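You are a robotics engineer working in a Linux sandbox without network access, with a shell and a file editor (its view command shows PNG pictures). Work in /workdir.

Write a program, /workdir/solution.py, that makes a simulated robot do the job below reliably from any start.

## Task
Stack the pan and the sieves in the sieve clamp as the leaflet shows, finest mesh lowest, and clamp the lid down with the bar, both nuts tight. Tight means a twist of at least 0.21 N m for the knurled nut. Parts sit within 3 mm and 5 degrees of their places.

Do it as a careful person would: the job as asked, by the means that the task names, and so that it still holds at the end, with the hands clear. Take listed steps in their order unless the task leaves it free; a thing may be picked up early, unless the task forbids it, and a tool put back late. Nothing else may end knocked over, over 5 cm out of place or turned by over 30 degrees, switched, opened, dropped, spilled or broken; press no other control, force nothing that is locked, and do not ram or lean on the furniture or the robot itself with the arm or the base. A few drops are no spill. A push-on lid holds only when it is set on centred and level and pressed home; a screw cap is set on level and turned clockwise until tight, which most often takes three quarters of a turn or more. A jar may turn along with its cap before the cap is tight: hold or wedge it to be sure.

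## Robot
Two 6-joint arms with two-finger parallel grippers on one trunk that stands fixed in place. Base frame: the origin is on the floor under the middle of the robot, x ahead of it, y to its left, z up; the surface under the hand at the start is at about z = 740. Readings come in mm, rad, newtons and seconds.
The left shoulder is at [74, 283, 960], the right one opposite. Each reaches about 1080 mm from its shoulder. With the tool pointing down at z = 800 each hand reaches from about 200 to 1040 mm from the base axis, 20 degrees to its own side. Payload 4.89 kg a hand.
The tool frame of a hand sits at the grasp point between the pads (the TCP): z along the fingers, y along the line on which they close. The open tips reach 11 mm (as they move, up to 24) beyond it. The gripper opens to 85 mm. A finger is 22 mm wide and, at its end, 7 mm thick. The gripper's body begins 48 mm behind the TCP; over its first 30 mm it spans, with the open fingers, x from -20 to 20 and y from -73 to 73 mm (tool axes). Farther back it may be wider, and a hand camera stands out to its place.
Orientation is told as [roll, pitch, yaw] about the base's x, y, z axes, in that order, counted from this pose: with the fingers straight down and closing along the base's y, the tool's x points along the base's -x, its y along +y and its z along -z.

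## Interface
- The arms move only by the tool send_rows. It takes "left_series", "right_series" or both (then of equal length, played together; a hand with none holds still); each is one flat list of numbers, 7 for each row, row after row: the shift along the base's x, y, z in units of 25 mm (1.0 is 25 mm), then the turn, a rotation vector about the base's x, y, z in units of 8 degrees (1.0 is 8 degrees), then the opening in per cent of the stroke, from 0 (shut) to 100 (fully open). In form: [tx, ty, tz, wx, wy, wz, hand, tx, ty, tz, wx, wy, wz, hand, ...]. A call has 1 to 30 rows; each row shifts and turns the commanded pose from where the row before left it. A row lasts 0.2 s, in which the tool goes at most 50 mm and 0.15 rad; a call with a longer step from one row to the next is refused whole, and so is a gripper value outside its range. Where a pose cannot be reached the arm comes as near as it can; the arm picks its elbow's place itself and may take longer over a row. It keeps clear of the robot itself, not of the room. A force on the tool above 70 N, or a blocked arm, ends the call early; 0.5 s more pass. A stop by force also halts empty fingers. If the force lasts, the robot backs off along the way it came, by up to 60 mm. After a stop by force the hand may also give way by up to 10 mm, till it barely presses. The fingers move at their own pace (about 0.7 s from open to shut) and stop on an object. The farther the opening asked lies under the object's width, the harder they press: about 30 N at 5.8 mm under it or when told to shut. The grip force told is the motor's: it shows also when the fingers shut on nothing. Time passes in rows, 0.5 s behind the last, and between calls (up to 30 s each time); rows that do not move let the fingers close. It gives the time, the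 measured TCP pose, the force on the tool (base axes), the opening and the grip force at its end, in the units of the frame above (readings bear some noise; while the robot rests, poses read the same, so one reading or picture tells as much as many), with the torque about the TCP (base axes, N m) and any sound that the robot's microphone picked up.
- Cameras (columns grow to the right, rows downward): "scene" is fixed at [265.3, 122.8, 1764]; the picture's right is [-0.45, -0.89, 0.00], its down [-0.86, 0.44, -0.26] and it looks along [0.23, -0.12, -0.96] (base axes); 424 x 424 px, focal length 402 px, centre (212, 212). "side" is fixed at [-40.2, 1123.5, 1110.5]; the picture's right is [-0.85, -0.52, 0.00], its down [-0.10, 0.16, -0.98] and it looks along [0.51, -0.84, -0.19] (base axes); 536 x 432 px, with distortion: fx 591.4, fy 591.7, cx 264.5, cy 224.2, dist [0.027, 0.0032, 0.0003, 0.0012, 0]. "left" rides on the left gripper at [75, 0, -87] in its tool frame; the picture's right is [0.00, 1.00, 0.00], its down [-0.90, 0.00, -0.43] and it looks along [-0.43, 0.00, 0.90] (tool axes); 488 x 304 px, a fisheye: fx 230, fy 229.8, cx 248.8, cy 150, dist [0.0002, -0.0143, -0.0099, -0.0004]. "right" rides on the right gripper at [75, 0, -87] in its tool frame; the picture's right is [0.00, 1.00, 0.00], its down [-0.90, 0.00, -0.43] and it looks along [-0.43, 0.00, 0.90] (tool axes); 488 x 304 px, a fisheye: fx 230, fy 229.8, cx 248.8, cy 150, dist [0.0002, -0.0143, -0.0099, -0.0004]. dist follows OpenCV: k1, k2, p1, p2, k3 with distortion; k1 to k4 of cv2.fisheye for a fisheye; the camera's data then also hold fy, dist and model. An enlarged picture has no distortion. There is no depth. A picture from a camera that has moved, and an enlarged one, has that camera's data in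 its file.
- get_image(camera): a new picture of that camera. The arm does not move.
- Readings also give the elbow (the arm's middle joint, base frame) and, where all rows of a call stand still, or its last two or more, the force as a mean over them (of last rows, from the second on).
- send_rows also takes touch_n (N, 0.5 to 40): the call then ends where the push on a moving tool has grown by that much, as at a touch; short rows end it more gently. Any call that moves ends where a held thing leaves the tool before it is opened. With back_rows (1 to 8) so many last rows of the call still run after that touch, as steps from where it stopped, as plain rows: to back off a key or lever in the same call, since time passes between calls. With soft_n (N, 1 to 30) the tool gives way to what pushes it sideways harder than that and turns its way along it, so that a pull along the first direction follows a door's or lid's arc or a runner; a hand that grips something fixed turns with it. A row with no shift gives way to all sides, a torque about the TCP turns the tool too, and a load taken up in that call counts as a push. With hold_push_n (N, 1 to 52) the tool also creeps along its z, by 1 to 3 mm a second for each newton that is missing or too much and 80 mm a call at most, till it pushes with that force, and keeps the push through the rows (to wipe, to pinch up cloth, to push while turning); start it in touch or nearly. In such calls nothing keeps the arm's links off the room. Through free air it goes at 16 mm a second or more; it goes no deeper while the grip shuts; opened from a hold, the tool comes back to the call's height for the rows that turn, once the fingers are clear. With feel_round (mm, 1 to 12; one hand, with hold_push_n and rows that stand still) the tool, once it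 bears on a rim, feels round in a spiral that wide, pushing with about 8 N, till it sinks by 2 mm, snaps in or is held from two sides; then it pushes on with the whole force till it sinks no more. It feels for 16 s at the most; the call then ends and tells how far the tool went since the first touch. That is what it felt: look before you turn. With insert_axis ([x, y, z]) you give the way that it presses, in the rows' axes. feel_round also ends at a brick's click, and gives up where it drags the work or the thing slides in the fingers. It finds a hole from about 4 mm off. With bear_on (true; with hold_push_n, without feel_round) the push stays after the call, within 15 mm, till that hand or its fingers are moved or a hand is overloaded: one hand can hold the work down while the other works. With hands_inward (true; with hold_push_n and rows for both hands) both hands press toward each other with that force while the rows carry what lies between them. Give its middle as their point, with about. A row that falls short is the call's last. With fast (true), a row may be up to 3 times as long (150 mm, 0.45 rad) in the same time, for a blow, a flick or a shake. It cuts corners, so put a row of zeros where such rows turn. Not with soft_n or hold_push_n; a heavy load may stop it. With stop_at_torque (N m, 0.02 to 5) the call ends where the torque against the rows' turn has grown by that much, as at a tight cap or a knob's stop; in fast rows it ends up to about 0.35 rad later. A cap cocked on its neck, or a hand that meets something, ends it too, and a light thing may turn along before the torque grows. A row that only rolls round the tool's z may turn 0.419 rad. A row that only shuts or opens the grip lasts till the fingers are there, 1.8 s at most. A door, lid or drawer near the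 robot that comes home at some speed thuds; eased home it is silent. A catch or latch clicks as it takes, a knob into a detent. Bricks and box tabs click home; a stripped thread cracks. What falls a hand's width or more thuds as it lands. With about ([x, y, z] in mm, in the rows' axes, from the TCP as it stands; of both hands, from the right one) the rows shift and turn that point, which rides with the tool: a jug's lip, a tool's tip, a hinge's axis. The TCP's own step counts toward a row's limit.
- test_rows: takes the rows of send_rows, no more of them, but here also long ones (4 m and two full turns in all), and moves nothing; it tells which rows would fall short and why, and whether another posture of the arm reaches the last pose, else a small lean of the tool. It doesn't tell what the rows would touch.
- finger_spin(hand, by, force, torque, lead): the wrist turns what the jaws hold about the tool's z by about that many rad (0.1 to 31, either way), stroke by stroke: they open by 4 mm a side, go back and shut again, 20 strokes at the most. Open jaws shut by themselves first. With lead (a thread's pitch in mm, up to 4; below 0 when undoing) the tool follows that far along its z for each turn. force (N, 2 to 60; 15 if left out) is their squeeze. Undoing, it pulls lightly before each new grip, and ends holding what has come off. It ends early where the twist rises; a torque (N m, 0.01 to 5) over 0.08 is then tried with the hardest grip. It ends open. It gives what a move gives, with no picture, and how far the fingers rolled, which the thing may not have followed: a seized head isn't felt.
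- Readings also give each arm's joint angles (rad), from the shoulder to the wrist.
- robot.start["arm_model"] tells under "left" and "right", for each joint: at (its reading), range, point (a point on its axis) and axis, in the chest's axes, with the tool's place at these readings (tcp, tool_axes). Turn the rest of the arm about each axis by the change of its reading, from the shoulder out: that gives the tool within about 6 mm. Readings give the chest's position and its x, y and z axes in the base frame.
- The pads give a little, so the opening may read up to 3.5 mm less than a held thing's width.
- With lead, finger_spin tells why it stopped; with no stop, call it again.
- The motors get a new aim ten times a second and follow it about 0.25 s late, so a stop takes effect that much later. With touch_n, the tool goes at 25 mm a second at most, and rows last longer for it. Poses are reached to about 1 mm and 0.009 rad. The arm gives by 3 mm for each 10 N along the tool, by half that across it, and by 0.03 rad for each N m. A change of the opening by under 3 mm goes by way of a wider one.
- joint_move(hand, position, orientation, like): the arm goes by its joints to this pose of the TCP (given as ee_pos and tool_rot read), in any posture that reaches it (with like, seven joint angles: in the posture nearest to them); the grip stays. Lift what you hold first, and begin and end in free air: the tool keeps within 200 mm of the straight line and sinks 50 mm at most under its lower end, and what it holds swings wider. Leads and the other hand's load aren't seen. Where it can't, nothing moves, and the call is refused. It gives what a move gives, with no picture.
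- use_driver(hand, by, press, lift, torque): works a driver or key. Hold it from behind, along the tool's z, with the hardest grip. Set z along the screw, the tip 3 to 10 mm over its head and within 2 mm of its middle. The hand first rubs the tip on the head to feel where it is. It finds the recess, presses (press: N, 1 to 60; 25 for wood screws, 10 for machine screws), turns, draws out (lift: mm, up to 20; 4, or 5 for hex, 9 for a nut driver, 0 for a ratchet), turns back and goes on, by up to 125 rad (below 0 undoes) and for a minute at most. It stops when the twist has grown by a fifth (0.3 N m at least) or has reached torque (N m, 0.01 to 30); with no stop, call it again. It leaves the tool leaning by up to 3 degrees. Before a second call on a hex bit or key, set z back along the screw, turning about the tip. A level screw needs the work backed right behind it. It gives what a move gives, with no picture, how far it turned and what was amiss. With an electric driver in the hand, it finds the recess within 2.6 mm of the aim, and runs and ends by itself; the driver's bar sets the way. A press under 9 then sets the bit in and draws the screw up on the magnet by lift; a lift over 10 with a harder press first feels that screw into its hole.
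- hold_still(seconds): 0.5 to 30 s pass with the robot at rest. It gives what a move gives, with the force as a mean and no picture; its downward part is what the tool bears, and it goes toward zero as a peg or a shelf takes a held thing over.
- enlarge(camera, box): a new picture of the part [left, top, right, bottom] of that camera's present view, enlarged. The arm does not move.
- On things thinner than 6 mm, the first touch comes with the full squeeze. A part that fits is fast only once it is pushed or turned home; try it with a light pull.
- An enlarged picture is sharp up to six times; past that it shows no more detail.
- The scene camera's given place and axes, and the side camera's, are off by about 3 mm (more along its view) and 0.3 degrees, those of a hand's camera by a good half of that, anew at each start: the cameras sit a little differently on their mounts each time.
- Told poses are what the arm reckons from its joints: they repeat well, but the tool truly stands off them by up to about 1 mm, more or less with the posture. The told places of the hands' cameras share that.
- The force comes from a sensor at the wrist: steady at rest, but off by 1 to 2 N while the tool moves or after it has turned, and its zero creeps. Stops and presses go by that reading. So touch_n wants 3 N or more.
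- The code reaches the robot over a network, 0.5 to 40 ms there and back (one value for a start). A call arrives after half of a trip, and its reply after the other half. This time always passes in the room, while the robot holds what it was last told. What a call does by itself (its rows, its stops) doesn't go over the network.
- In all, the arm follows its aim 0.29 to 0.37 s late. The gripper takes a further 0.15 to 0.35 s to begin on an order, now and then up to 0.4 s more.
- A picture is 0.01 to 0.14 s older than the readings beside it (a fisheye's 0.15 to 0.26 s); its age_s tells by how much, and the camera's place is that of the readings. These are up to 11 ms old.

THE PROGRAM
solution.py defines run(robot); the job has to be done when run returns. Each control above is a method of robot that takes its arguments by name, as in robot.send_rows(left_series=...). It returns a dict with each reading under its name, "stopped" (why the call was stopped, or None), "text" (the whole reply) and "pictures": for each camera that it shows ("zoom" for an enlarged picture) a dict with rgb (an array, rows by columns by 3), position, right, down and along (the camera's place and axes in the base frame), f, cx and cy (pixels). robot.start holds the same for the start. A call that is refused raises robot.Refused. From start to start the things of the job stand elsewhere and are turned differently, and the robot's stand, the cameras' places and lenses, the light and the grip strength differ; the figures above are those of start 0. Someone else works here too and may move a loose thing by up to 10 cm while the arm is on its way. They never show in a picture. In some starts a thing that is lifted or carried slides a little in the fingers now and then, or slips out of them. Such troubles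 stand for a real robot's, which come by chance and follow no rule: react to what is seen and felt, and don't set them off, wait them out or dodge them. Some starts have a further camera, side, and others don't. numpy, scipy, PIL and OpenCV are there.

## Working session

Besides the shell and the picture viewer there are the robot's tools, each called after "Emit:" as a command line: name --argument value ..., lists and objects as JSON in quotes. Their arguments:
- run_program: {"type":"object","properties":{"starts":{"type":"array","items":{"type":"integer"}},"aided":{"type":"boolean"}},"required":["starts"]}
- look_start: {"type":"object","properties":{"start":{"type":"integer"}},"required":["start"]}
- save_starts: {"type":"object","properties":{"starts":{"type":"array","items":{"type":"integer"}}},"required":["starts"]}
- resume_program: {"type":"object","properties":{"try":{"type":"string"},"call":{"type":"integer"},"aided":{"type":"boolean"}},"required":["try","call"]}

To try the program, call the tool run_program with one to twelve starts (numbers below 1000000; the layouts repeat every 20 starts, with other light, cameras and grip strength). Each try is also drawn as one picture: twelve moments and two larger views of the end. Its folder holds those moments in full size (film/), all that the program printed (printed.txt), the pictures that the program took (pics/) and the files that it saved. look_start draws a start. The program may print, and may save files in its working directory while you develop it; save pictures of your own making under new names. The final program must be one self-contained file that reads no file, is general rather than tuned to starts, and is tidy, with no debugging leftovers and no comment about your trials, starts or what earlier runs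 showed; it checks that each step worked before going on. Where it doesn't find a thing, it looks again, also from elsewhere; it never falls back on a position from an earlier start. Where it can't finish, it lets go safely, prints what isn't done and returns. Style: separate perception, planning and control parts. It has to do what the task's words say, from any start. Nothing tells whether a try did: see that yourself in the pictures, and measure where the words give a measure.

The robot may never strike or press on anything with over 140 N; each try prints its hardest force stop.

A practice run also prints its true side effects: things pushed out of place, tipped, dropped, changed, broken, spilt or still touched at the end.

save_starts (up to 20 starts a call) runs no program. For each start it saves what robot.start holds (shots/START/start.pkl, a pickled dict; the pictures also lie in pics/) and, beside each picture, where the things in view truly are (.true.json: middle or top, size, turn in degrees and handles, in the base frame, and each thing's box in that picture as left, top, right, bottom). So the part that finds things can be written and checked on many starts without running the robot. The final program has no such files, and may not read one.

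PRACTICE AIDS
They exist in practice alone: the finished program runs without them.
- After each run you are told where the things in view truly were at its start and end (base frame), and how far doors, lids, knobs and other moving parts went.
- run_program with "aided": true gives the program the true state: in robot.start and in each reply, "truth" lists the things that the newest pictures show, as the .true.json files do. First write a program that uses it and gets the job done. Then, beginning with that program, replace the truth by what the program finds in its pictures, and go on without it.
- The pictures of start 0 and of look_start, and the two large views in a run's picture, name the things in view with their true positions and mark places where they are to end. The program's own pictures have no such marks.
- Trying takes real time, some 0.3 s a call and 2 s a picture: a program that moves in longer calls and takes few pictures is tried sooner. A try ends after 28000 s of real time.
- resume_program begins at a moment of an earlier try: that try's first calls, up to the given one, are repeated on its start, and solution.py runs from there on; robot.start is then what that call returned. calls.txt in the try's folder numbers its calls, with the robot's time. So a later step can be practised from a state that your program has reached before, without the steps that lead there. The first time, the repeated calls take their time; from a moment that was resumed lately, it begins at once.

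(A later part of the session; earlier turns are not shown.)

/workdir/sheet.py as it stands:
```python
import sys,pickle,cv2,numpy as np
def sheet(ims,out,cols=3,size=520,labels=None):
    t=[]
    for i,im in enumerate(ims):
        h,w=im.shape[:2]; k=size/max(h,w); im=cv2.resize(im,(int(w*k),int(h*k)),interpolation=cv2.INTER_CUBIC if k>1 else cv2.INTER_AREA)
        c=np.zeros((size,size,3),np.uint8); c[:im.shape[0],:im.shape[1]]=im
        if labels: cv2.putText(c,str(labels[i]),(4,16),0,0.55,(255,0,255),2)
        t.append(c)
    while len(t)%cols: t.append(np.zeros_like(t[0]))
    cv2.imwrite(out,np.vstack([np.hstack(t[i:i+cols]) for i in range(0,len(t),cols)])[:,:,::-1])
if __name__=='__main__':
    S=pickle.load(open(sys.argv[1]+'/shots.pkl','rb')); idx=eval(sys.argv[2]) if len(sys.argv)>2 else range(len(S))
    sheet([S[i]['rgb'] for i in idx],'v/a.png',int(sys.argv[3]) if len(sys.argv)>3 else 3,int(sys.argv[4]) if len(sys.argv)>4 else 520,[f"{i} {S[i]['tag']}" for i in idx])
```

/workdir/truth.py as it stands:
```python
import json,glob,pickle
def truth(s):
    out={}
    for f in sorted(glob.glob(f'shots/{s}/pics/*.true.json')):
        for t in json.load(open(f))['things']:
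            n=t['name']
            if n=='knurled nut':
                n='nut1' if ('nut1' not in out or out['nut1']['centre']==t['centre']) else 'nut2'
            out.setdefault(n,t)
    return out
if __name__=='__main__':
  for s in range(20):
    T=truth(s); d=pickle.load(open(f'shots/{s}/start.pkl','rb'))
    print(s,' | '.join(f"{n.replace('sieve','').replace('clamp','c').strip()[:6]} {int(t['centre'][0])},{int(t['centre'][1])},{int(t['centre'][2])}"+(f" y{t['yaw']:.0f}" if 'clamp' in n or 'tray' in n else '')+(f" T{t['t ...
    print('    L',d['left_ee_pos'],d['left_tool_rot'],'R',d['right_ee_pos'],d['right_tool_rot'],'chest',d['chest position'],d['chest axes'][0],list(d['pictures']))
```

View /workdir/v/a.png

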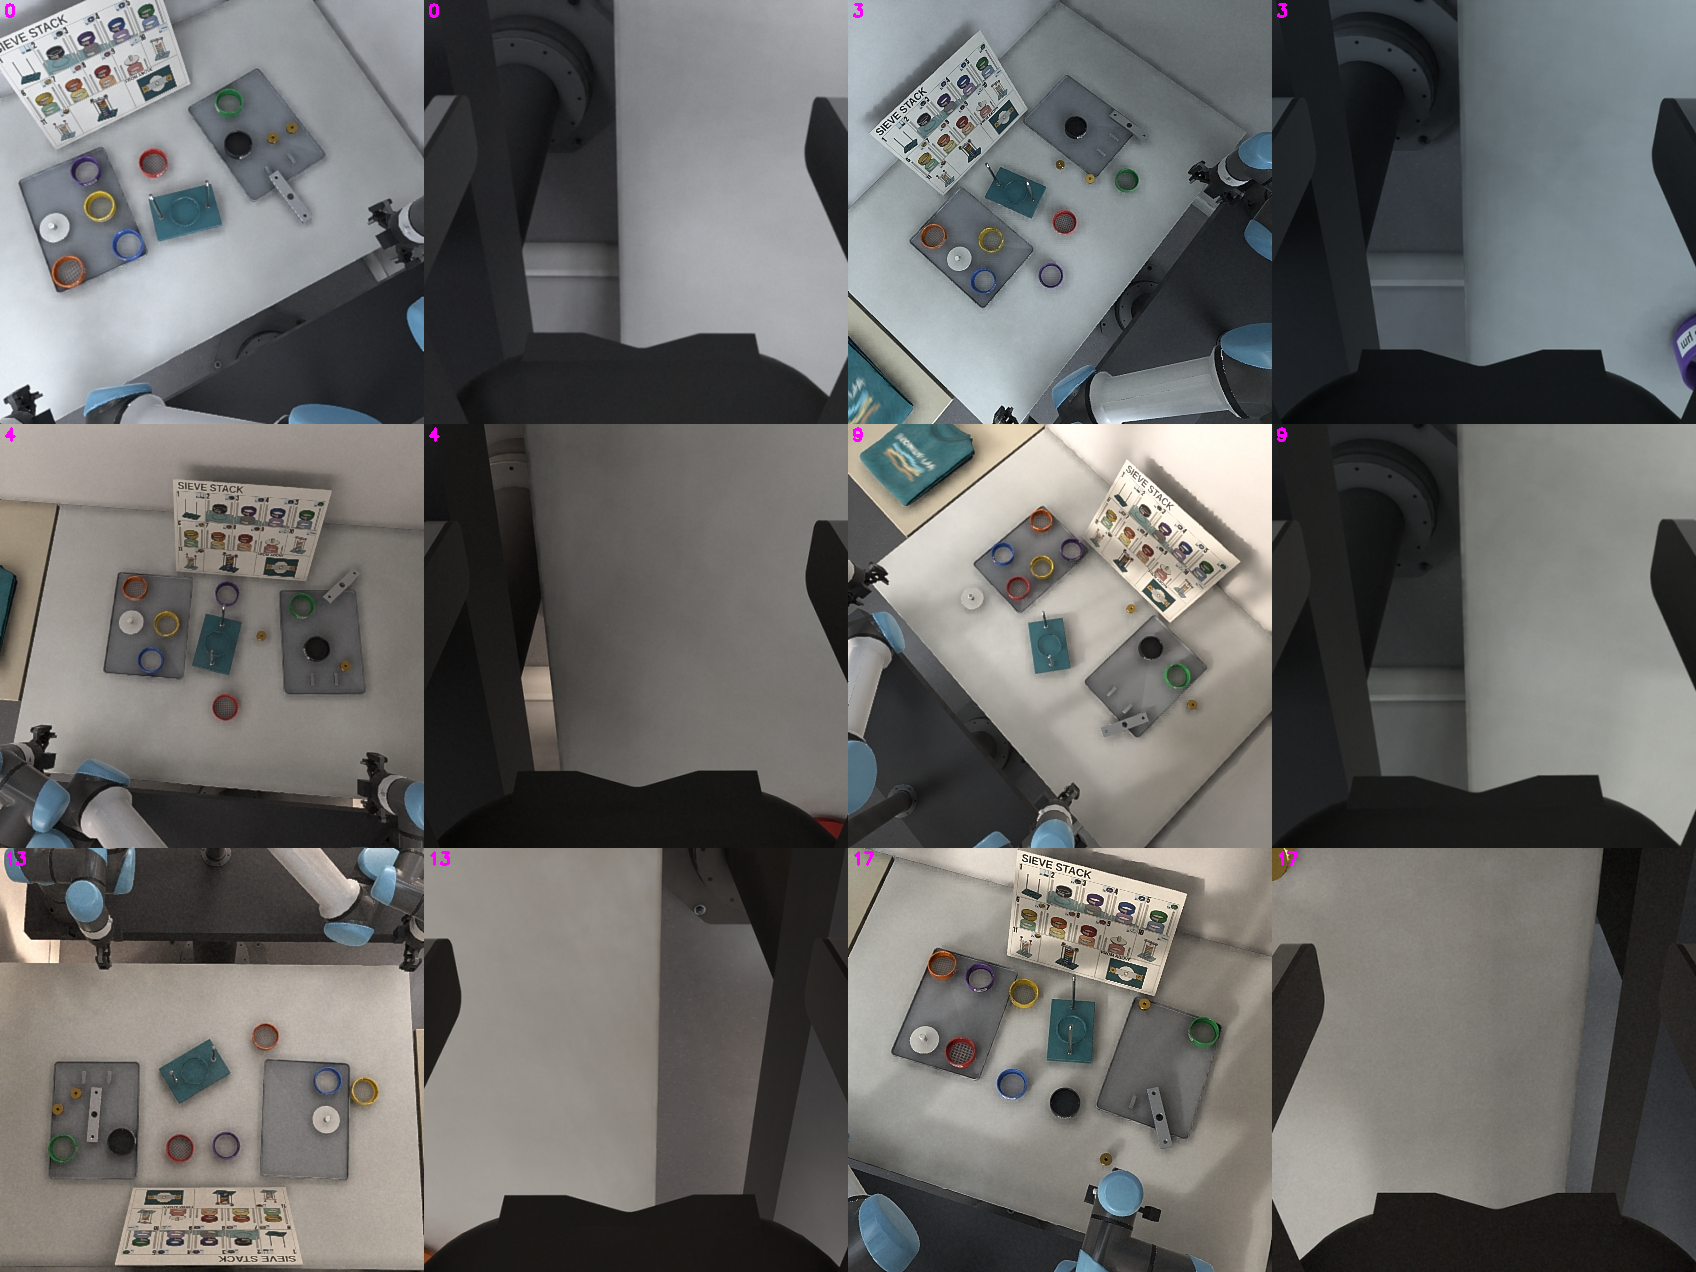

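```bash
cd /workdir; mkdir -p src; cat > src/10_geometry.py <<'E'
import heapq
import itertools
from dataclasses import dataclass, field

import cv2
import numpy as np
from scipy.optimize import linear_sum_assignment
from scipy.spatial.transform import Rotation

# ======================================================================================
# Geometry (mm and rad throughout)
# ======================================================================================

UP = np.array([0.0, 0.0, 1.0])
TOOL_DOWN = np.diag([-1.0, 1.0, -1.0])
DEG = np.pi / 180


def turn(vector):
    """Rotation matrix (or matrices) of a rotation vector."""
    return Rotation.from_rotvec(vector).as_matrix()


def unit(vector):
    return vector / np.maximum(np.linalg.norm(vector, axis=-1, keepdims=True), 1e-9)


def wrap(angle, period=2 * np.pi):
    return (angle + period / 2) % period - period / 2


def heading(angle):
    return np.array([np.cos(angle), np.sin(angle), 0.0])


def lean_to(axis):
    """The level rotation vector that takes the vertical to this axis."""
    pivot = np.cross(UP, axis)
    if np.linalg.norm(pivot) < 1e-9:
        return np.array([0.0 if axis[2] > 0 else np.pi, 0.0, 0.0])
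    return unit(pivot) * np.arccos(np.clip(axis[2], -1, 1))


@dataclass
class Frame:
    """A rigid pose: the origin p and the axes, which are the columns of R."""
    p: np.ndarray
    R: np.ndarray = field(default_factory=lambda: np.eye(3))

    @staticmethod
    def upright(x, y, z, yaw=0.0):
        return Frame(np.array([x, y, z], float), turn(UP * yaw))

    def __matmul__(self, other):
        return Frame(self.p + self.R @ other.p, self.R @ other.R)

    def inverse(self):
        return Frame(-self.R.T @ self.p, self.R.T)

    def to_world(self, points):
        return self.p + np.asarray(points, float) @ self.R.T

    def to_local(self, points):
        return (np.asarray(points, float) - self.p) @ self.R

    def shifted(self, offset):
        return Frame(self.p + offset, self.R)

    def nudged(self, step):
        """Shifted by step[:3] and turned about its origin by step[3:], in world axes."""
        return Frame(self.p + step[:3], turn(step[3:]) @ self.R)

    @property
    def axis(self):
        return self.R[:, 2]

    @property
    def tilt(self):
        return np.arccos(np.clip(self.R[2, 2], -1, 1))

    @property
    def yaw(self):
        level = turn(-lean_to(self.axis)) @ self.R
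        return np.arctan2(level[1, 0], level[0, 0])


@dataclass
class Solid:
    """An upright cylinder (size: radius) or box (size: half lengths), with bores (x, y, radius)."""
    size: object
    z0: float
    z1: float
    x: float = 0.0
    y: float = 0.0
    bores: tuple = ()

    def distance(self, points):
        """Signed distance from the solid, its bores filled."""
        d = points - [self.x, self.y, (self.z0 + self.z1) / 2]
        along = np.abs(d[..., 2]) - (self.z1 - self.z0) / 2
        if np.isscalar(self.size):
            q = np.stack([np.hypot(d[..., 0], d[..., 1]) - self.size, along], -1)
        else:
            q = np.concatenate([np.abs(d[..., :2]) - self.size, along[..., None]], -1)
        return np.linalg.norm(np.maximum(q, 0), axis=-1) + np.minimum(q.max(-1), 0)

    def hides(self, points, eye, grow):
        """Which points are hidden from the eye by this solid, grown by that much all round."""
        start = points - [self.x, self.y, 0]
        length = np.linalg.norm(eye - points, axis=1)
        way = (eye - points) / length[:, None]

        def slab(i, low, high):
            rate = np.where(np.abs(way[:, i]) < 1e-9, 1e-9, way[:, i])
            a, b = (low - start[:, i]) / rate, (high - start[:, i]) / rate
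            return np.minimum(a, b), np.maximum(a, b)

        def tube(x, y, radius):
            s = start[:, :2] - [x, y]
            a = np.maximum((way[:, :2] ** 2).sum(1), 1e-9)
            b = (s * way[:, :2]).sum(1)
            root = np.sqrt(np.maximum(b * b - a * ((s * s).sum(1) - radius ** 2), 0))
            return (-b - root) / a, (-b + root) / a

        spans = [(0 * length, length), slab(2, self.z0 - grow, self.z1 + grow)]
        if np.isscalar(self.size):
            spans.append(tube(0, 0, self.size + grow))
        else:
            spans += [slab(i, -half - grow, half + grow) for i, half in enumerate(self.size)]
        low, high = np.max([s[0] for s in spans], 0), np.min([s[1] for s in spans], 0)
        inside = np.maximum(high - low, 0)
        for x, y, radius in self.bores:
            a, b = tube(x, y, radius - grow)
            inside -= np.maximum(np.minimum(high, b) - np.maximum(low, a), 0)
        return inside > 0.05


@dataclass
class Shape:
    """A thing's solids, and the edges by which it is recognised."""
    solids: list
    circles: list = ()     # (x, y, z, radius), level
    lines: list = ()       # (from, to)
    walls: list = ()       # (x, y, z0, z1, radius): upright cylinders, seen by their outlines
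    spacing: float = 3.0

    def edges(self, eye):
        """Points on the edges that can be seen from the eye, and the edges' directions there."""
        lines = [np.array(line, float) for line in self.lines]
        for x, y, z0, z1, radius in self.walls:
            reach = np.hypot(eye[0] - x, eye[1] - y)
            if reach > radius + 1:
                for side in (-1, 1):
                    angle = np.arctan2(eye[1] - y, eye[0] - x) + side * np.arccos(radius / reach)
                    foot = [x, y, 0] + radius * heading(angle)
                    lines.append(np.array([foot + UP * z0, foot + UP * z1]))
        points, ways = [], []
        for a, b in lines:
            n = max(1, int(np.linalg.norm(b - a) / self.spacing))
            points.append(a + np.outer((np.arange(n) + 0.5) / n, b - a))
            ways.append(np.tile(unit(b - a), (n, 1)))
        for x, y, z, radius in self.circles:
            t = np.linspace(0, 2 * np.pi, max(16, int(2 * np.pi * radius / self.spacing)), endpoint=False)
            points.append([x, y, z] + radius * np.stack([np.cos(t), np.sin(t), 0 * t], 1))
            ways.append(np.stack([-np.sin(t), np.cos(t), 0 * t], 1))
        points, ways = np.vstack(points), np.vstack(ways)
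        seen = ~self.hides(points, eye, -0.3)
        return points[seen], ways[seen]

    def hides(self, points, eye, grow):
        hidden = np.zeros(len(points), bool)
        for solid in self.solids:
            hidden |= solid.hides(points, eye, grow)
        return hidden


def outline(half_x, half_y, z):
    """The four sides of a level rectangle."""
    corners = [(half_x, half_y, z), (-half_x, half_y, z), (-half_x, -half_y, z), (half_x, -half_y, z)]
    return list(zip(corners, corners[1:] + corners[:1]))

E
cat > src/30_fit.py <<'E'

# ======================================================================================
# Perception: fitting shapes to pictures
# ======================================================================================

def sample(image, uv):
    """Image values at sub-pixel places uv (..., 2)."""
    flat = uv.reshape(-1, 2).astype(np.float32)
    grid = np.zeros((-(-len(flat) // 512) * 512, 2), np.float32)
    grid[:len(flat)] = flat
    values = cv2.remap(image, grid.reshape(-1, 512, 2), None, cv2.INTER_LINEAR)
    return values.reshape(len(grid), -1)[:len(flat)].reshape(uv.shape[:-1] + image.shape[2:])


def blur(image, sigma):
    return cv2.GaussianBlur(image, (0, 0), sigma)


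def edge_field(tone):
    """The edge direction at each pixel, as a vector at twice its angle whose length tends to one."""
    gx, gy = (cv2.Sobel(tone, cv2.CV_32F, dx, dy) / 8 for dx, dy in ((1, 0), (0, 1)))
    xx, yy, xy = (gx * gx).sum(2), (gy * gy).sum(2), (gx * gy).sum(2)
    energy = xx + yy
    floor = max(8 * np.median(energy[energy > 0]), 0.02 ** 2)
    return np.dstack([xx - yy, 2 * xy]) / (energy + floor)[..., None]


def tone_of(rgb):
    return blur(np.log(rgb.astype(np.float32) + 25), 0.8)


class View:
    """A picture with its camera. `blockers` are the (shape, frame) pairs that may hide things in it."""

    def __init__(self, picture, correction=None, blockers=()):
        self.rgb = picture["rgb"]
        axes = np.column_stack([picture[name] for name in ("right", "down", "along")])
        self.camera = Frame(np.array(picture["position"], float), Rotation.from_matrix(axes).as_matrix())
        if correction is not None:
            self.camera = self.camera @ correction
        self.focal = np.array([picture["f"], picture.get("fy", picture["f"])])
        self.centre = np.array([picture["cx"], picture["cy"]]) - 0.5
        self.fisheye = picture["dist"] if picture.get("model") == "fisheye" else None
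        self.size = np.array(self.rgb.shape[1::-1])
        self.blockers = list(blockers)
        self.tone = tone_of(self.rgb)
        self.field = edge_field(self.tone)

    def project(self, points):
        local = self.camera.to_local(points)
        flat = local[..., :2] / np.maximum(local[..., 2:], 1e-3)
        if self.fisheye is not None:
            radius = np.maximum(np.linalg.norm(flat, axis=-1, keepdims=True), 1e-9)
            angle = np.minimum(np.arctan(radius), 1.3)
            flat = flat / radius * angle * np.polyval([*self.fisheye[::-1], 1], angle ** 2)
        return self.centre + self.focal * flat

    def scale(self, point):
        """Pixels to the millimetre at this point."""
        return self.focal[0] / max(self.camera.to_local(point)[2], 1.0)

    def shows(self, points, border=3):
        uv = self.project(points)
        seen = ((uv > border) & (uv < self.size - 1 - border)).all(1)
        for shape, frame in self.blockers:
            seen &= ~shape.hides(frame.to_local(points), frame.to_local(self.camera.p), 1.0)
        return seen

    def edges(self, shape, frame):
        """The shape's visible edge points in world axes, and the edges' normals in the picture."""
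        points, ways = shape.edges(frame.to_local(self.camera.p))
        points, ways = frame.to_world(points), ways @ frame.R.T
        seen = self.shows(points)
        points, ways = points[seen], ways[seen]
        along = unit(self.project(points + 0.1 * ways) - self.project(points))
        return points, along[:, ::-1] * [1, -1]


@dataclass
class Fit:
    frame: Frame
    support: float   # the share of the visible edge points at which the pictures have an edge
    count: int       # how many edge points were visible

    def good(self, support=0.5, count=30):
        return self.support >= support and self.count >= count


def leeway(xy=0.0, z=0.0, tilt=0.0, yaw=0.0):
    """How far a pose may be off: shifts along x, y, z and turns about them."""
    return np.array([xy, xy, z, tilt, tilt, yaw], float)


def edge_scores(shape, frame, views, steps, softness):
    """How well the edges match the pictures for each of many small steps from this frame."""
    total, count = np.zeros(len(steps)), 0
    turns = turn(steps[:, 3:])
    for view in views:
        points, normals = view.edges(shape, frame)
        stride = max(1, len(points) // 160)
        points, normals = points[::stride], normals[::stride]
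        if len(points):
            moved = frame.p + steps[:, None, :3] + (points - frame.p) @ turns.transpose(0, 2, 1)
            soft = blur(view.field, max(0.7, softness * view.scale(frame.p)))
            doubled = np.stack([normals[:, 0] ** 2 - normals[:, 1] ** 2, 2 * normals.prod(1)], 1)
            total += (sample(soft, view.project(moved)) * doubled).sum((1, 2))
            count += len(points)
    return total / max(count, 1)


def search(shape, frame, views, spread, rng):
    """The best match within the spread about a frame, by random steps that narrow down."""
    lever = np.array([1, 1, 1, *[np.linalg.norm(shape.edges(UP * 500)[0], axis=1).mean()] * 3])
    steps = rng.uniform(-1, 1, (1500, 6)) * spread
    for softness in (1.6, 1.2, 0.9, 0.6, 0.45, 0.3):
        steps[0] = 0
        best = steps[np.argsort(-edge_scores(shape, frame, views, steps, softness))[:20]]
        frame = frame.nudged(best[0])
        jitter = np.minimum(spread / 2, 1.3 * softness / lever)
        steps = (best - best[0])[rng.integers(len(best), size=400)] + rng.normal(size=(400, 6)) * jitter
    return frame


def edge_offsets(view, uv, normals, reach):
    """For each point, how far along its normal the likeliest edge lies (pixels), and how clear it is."""
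    offsets = np.arange(-np.ceil(reach) - 2, np.ceil(reach) + 2.1, 0.5)
    line = uv[:, None] + offsets[:, None] * normals[:, None]
    along = (normals[:, ::-1] * [1, -1])[:, None]
    profile = np.mean([sample(view.tone, line + k * along) for k in (-2, -1, 0, 1, 2)], 0)
    slope = np.linalg.norm(profile[:, 2:] - profile[:, :-2], axis=2)
    before, middle, after = slope[:, :-2], slope[:, 1:-1], slope[:, 2:]
    offsets = offsets[2:-2]
    clear = np.where((middle >= before) & (middle > after), middle / (middle + 0.03), 0)
    rows, best = np.arange(len(uv)), (clear * np.exp(-2 * (offsets / reach) ** 2)).argmax(1)
    a, b, c = before[rows, best], middle[rows, best], after[rows, best]
    fine = np.clip(0.25 * (a - c) / np.minimum(a - 2 * b + c, -1e-9), -0.25, 0.25)
    return offsets[best] + fine, clear[rows, best]


def refine(shape, frame, views, spread):
    """Robust least squares on the distances to the nearest edges; the spread acts as a weak prior."""
    free = spread > 0
    probes = np.diag([0.1] * 3 + [0.001] * 3)[free]
    total = np.zeros(free.sum())
    support = np.zeros(0)
    for reach in (2.0, 1.5, 1.2, 0.9, 0.7, 0.7, 0.7):
        rates, errors, weights, matches = [], [], [], []
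        for view in views:
            points, normals = view.edges(shape, frame)
            if not len(points):
                continue
            uv, scale = view.project(points), view.scale(frame.p)
            pixels = max(reach * scale, 2.5 * reach)
            offset, clear = edge_offsets(view, uv, normals, pixels)
            local = frame.to_local(points)
            rates.append(np.stack([((view.project(frame.nudged(probe).to_world(local)) - uv) * normals).sum(1)
                                   / probe.sum() for probe in probes], 1))
            errors.append(offset)
            weights.append(clear ** 2 * np.maximum(1 - (offset / pixels) ** 2, 0) ** 2)
            matches.append((np.abs(offset) < max(0.5 * scale, 1.2)) & (clear > 0.3))
        if not rates:
            break
        rates, errors, weights, support = map(np.concatenate, (rates, errors, weights, matches))
        prior = 4 / spread[free] ** 2
        change = np.linalg.solve(rates.T @ (rates * weights[:, None]) + np.diag(prior),
                                 rates.T @ (weights * errors) - prior * total)
        total += change
        step = np.zeros(6)
        step[free] = change
        frame = frame.nudged(step)
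    return Fit(frame, support.mean() if len(support) else 0.0, len(support))


def fit_shape(shape, frame, views, spread, tries=2):
    """Where the shape stands, within about the spread of this frame."""
    rng = np.random.default_rng(0)
    starts = [frame] + [search(shape, frame, views, spread, rng) for _ in range(tries)]
    return max((refine(shape, start, views, spread) for start in starts), key=lambda fit: fit.support)

E
cat > src/20_shapes.py <<'E'

ROD_X = 62.0
CLAMP = Shape(
    [Solid((85, 58), -15, 0), Solid(39, 0, 6, bores=((0, 0, 35),))]
    + [Solid(r, 0, z, x=s * ROD_X) for s in (-1, 1) for r, z in ((4, 188), (7.5, 6))],
    circles=[(0, 0, 6, 39), (0, 0, 6, 35)],
    lines=outline(85, 58, 0) + outline(85, 58, -15),
    walls=[(s * ROD_X, 0, 10, 168, 4) for s in (-1, 1)], spacing=4)
E
cat > dev.py <<'E'
import glob,pickle,sys,time
src=''.join(open(f).read() for f in sorted(glob.glob('/workdir/src/*.py')))
open('/workdir/v/_all.py','w').write(src)
exec(compile(src,'/workdir/v/_all.py','exec'))
sys.path.insert(0,'/workdir')
from sheet import sheet
from truth import truth
np.set_printoptions(precision=2,suppress=True,linewidth=200)
def overlay(view,items,k=2,gamma=0.8):
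    im=cv2.resize((255*(view.rgb/255.)**gamma).astype('u1'),None,fx=k,fy=k,interpolation=cv2.INTER_CUBIC)
    for shape,frame in items:
        P,n=view.edges(shape,frame)
        for u in view.project(P): cv2.circle(im,tuple(int(round(((c+.5)*k-.5)*4)) for c in u),5,(255,0,255),-1,cv2.LINE_AA,2)
    return im
def toolframe(read,h): return Frame(np.array(read[h+'_ee_pos']),Rotation.from_euler('xyz',read[h+'_tool_rot']).as_matrix()@TOOL_DOWN)
E
cat > ex/t1.py <<'E'
exec(open('dev.py').read())
ims=[]
for s in (0,13):
    S=pickle.load(open(f'runs/011_start{s}/shots.pkl','rb')); T=truth(s)['sieve clamp']
    for i in (6,7,11):
        v=View(S[i]); t=time.time()
        f=fit_shape(CLAMP,Frame.upright(*T['centre'][:2],758,T['yaw']*DEG),[v],leeway(6,4,0.3*DEG,2*DEG))
        print(s,i,f.frame.p,f.frame.yaw/DEG,f.support,f.count,time.time()-t); ims.append(overlay(v,[(CLAMP,f.frame)]))
sheet([ims[0],ims[4]],'v/a.png',2,900)
E
python3 ex/t1.py
```

```text
0 6 [545.41  66.53 753.25] 77.20781341542809 0.8164383561643835 365 0.15085196495056152
0 7 [542.26  64.23 752.92] 77.58289472378479 0.8297872340425532 329 0.14571809768676758
0 11 [546.31  65.62 754.89] 77.14384491701941 0.7884187082405345 449 0.1495683193206787
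13 6 [556.49 -57.84 757.33] 121.45349235643774 0.9078947368421053 380 0.14414119720458984
13 7 [560.49 -54.6  757.42] 121.56000585841775 0.872 250 0.19332456588745117
13 11 [554.22 -56.84 756.93] 121.71382547334635 0.9016736401673641 478 0.1829671859741211
```

View /workdir/v/a.png

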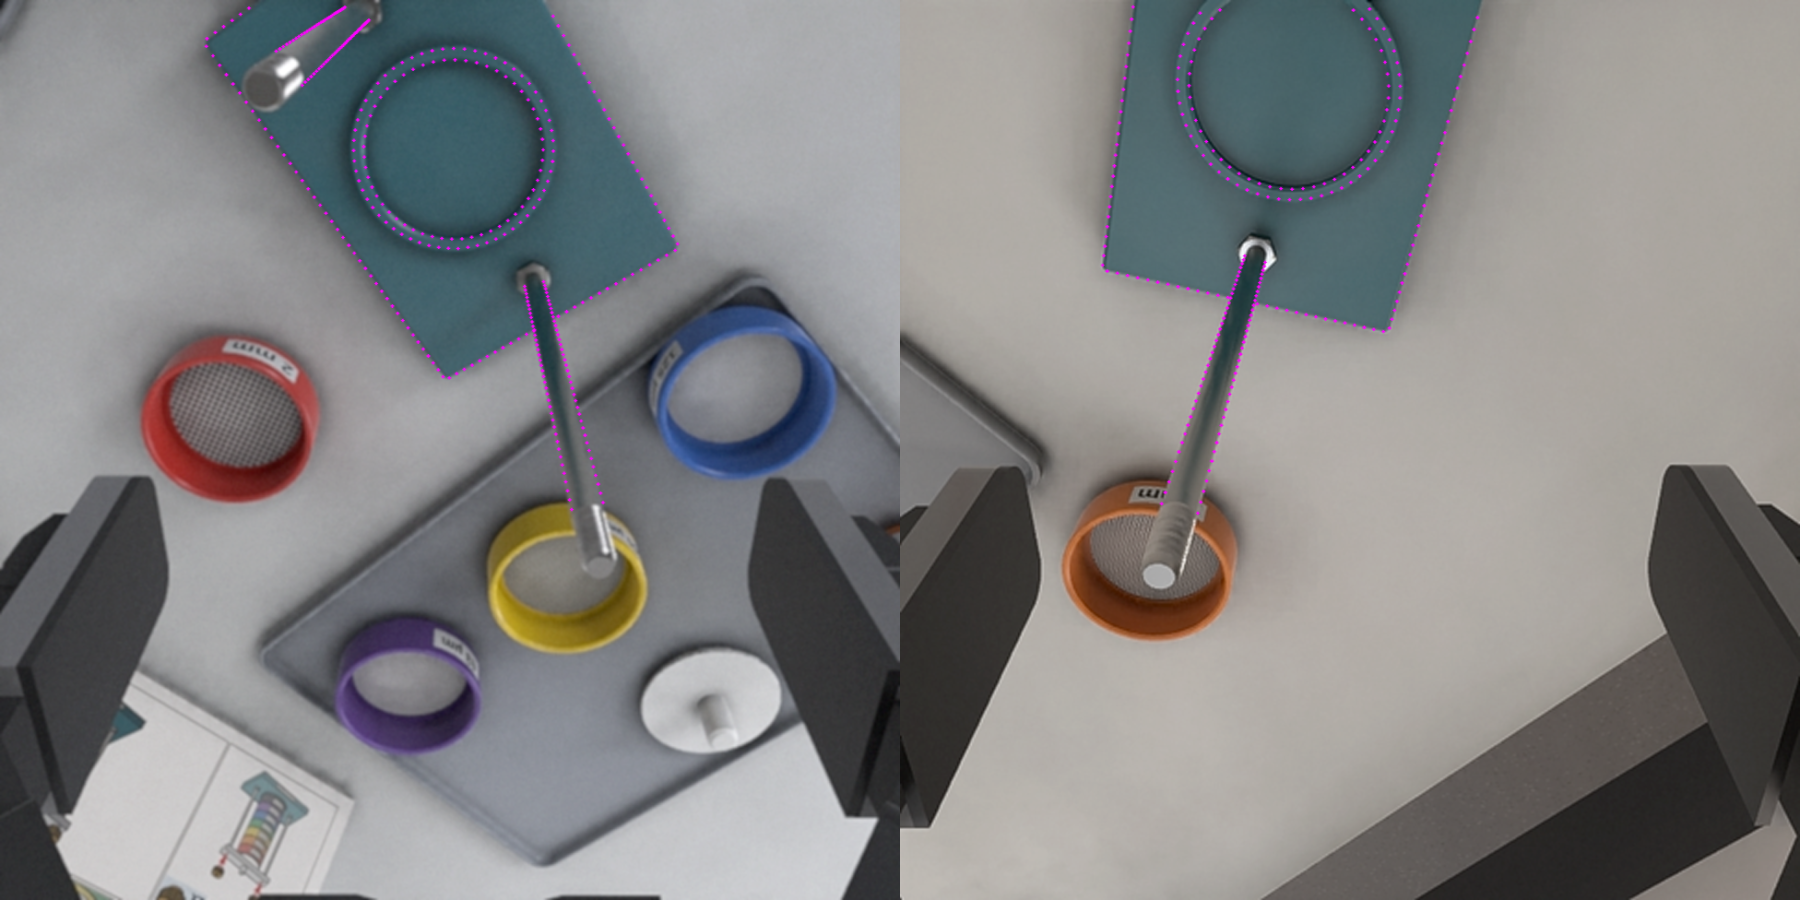

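```bash
cd /workdir; cat > ex/bundle.py <<'E'
from scipy.optimize import least_squares
from scipy.spatial import cKDTree
def observe(view,shape,frame,reach=1.0):
    P,n=view.edges(shape,frame); uv=view.project(P)
    off,clear=edge_offsets(view,uv,n,max(2.5,reach*view.scale(frame.p))); k=clear>0.45
    return (uv+off[:,None]*n)[k]
def resid(view,shape,frame,obs):
    P,n=view.edges(shape,frame); uv=view.project(P)
    d,i=cKDTree(uv).query(obs); return ((obs-uv[i])*n[i]).sum(1)
def gn(fun,x0,steps,groups=None,it=6):
    x=np.array(x0,float)
    for _ in range(it):
        r=fun(x); J=np.stack([(fun(x+np.eye(len(x))[i]*steps[i])-r)/steps[i] for i in range(len(x))],1)
        bad=(np.abs(J*steps)>1.0).any(1); w=1/(1+(r/0.5)**2); w[bad]=0
        H=J.T@(J*w[:,None]); x-=np.linalg.solve(H+1e-9*np.eye(len(x)),J.T@(w*r))
    return x,np.sqrt(np.diag(np.linalg.inv(H)))*0.4,np.median(np.abs(r))
E
cat > ex/t2.py <<'E'
exec(open('dev.py').read()); exec(open('ex/bundle.py').read())
def mk(q):
    hx,hy,th,ro,ri,rh,rx,rr=q[:8]
    return Shape([Solid((hx, hy), -th, 0), Solid(ro, 0, rh, bores=((0, 0, ri),))]+[Solid(r, 0, z, x=s * rx) for s in (-1, 1) for r, z in ((rr, 188), (7.5, 6))],
      circles=[(0, 0, rh, ro), (0, 0, rh, ri)],lines=outline(hx,hy,0)+outline(hx,hy,-th),walls=[(s*rx,0,10,168,rr) for s in (-1,1)],spacing=2)
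q0=[85,58,15,39,35,6,62,4]; out={}
for s in (0,3,4,9,13,17):
    S=pickle.load(open(f'runs/011_start{s}/shots.pkl','rb')); T=truth(s)['sieve clamp']; V=[];O=[]
    F0=Frame.upright(*T['centre'][:2],758,T['yaw']*DEG)
    for i in (6,7,8,9,11):
        v=View(S[i]); f=fit_shape(CLAMP,F0,[v],leeway(7,7,0.5*DEG,2*DEG)); V.append(v); O.append(observe(v,mk(q0),f.frame))
    C=[v.camera for v in V]
    def fun(x):
        sh=mk(x[:8]); r=[]
        for v,c,o in zip(V,C,O):
            v.camera=c@Frame(x[8:11],turn(x[11:14])); r.append(resid(v,sh,F0.nudged(np.array([x[14],x[15],0,x[17],x[18],x[16]])),o))
        return np.concatenate(r+[[(x[2]-15)*.3],x[17:19]*1000])
    # start from the mean of single-view solutions
    x0=np.array(q0+[0]*11,float); st=np.array([.02]*8+[.02]*3+[1e-4]*3+[.02,.02,1e-4,1e-4,1e-4])
    fr=[fit_shape(CLAMP,F0,[v],leeway(7,7,0.5*DEG,2*DEG)).frame for v in V]
    def pre(y):
        r=[]
        for c,f in zip(C,fr):
            W=c@Frame(y[:3],turn(y[3:6]))@c.inverse()@f; G=F0.nudged(np.array([y[6],y[7],0,0,0,y[8]]))
            pts=np.array([[62,0,100],[-62,0,100],[0,50,0],[0,-50,0.]]); r.append((W.to_world(pts)-G.to_world(pts)).ravel())
        return np.concatenate(r)
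    y=least_squares(pre,np.zeros(9)); x0[8:17]=y.x
    x,sd,m=gn(fun,x0,st)
    print(s,'shape',x[:8],'cam',x[8:11],x[11:14]/DEG,'obj',x[14:16],x[16:]/DEG,'med %.2f'%m,'pre rms %.2f'%y.fun.std()); out[s]=x
pickle.dump(out,open('v/calib.pkl','wb'))
E
time python3 ex/t2.py
```

```text
0 shape [85.06 57.97 11.86 40.13 35.24  5.51 62.34  3.92] cam [-0.44  1.29 -6.22] [ 0.22 -0.17 -0.05] obj [ 0.77 -0.28] [ 0.21  0.02 -0.05] med 0.32 pre rms 0.59
3 shape [85.48 58.19 23.76 40.06 35.12  6.55 62.12  3.83] cam [ 0.55  1.28 -3.01] [ 0.02 -0.01 -0.04] obj [0.2  0.08] [-0.33  0.01 -0.04] med 0.25 pre rms 0.53
4 shape [84.31 57.57 13.55 39.66 34.88  5.58 62.03  3.84] cam [-0.1  -1.46  0.1 ] [-0.2   0.06  0.07] obj [-0.45  0.35] [ 0.39  0.04 -0.05] med 0.27 pre rms 0.66
9 shape [85.14 58.08 24.59 40.2  35.17  5.55 62.36  3.86] cam [ 1.01  1.35 -1.72] [-0.01  0.2   0.2 ] obj [-0.03 -0.07] [-0.4   0.01 -0.03] med 0.29 pre rms 0.56
13 shape [84.46 57.6  28.24 39.66 34.98  5.54 62.05  3.85] cam [1.03 1.19 2.12] [-0.21  0.17 -0.06] obj [-0.84  0.58] [ 0.7  -0.08  0.15] med 0.24 pre rms 0.56
17 shape [84.5  57.75 13.1  39.79 34.87  5.49 61.86  3.87] cam [-1.35  0.18 -0.19] [-0.09 -0.07  0.01] obj [ 1.54 -0.86] [ 0.13 -0.02 -0.12] med 0.24 pre rms 0.68
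real	0m16.425s
user	0m19.781s
sys	0m0.616s
```

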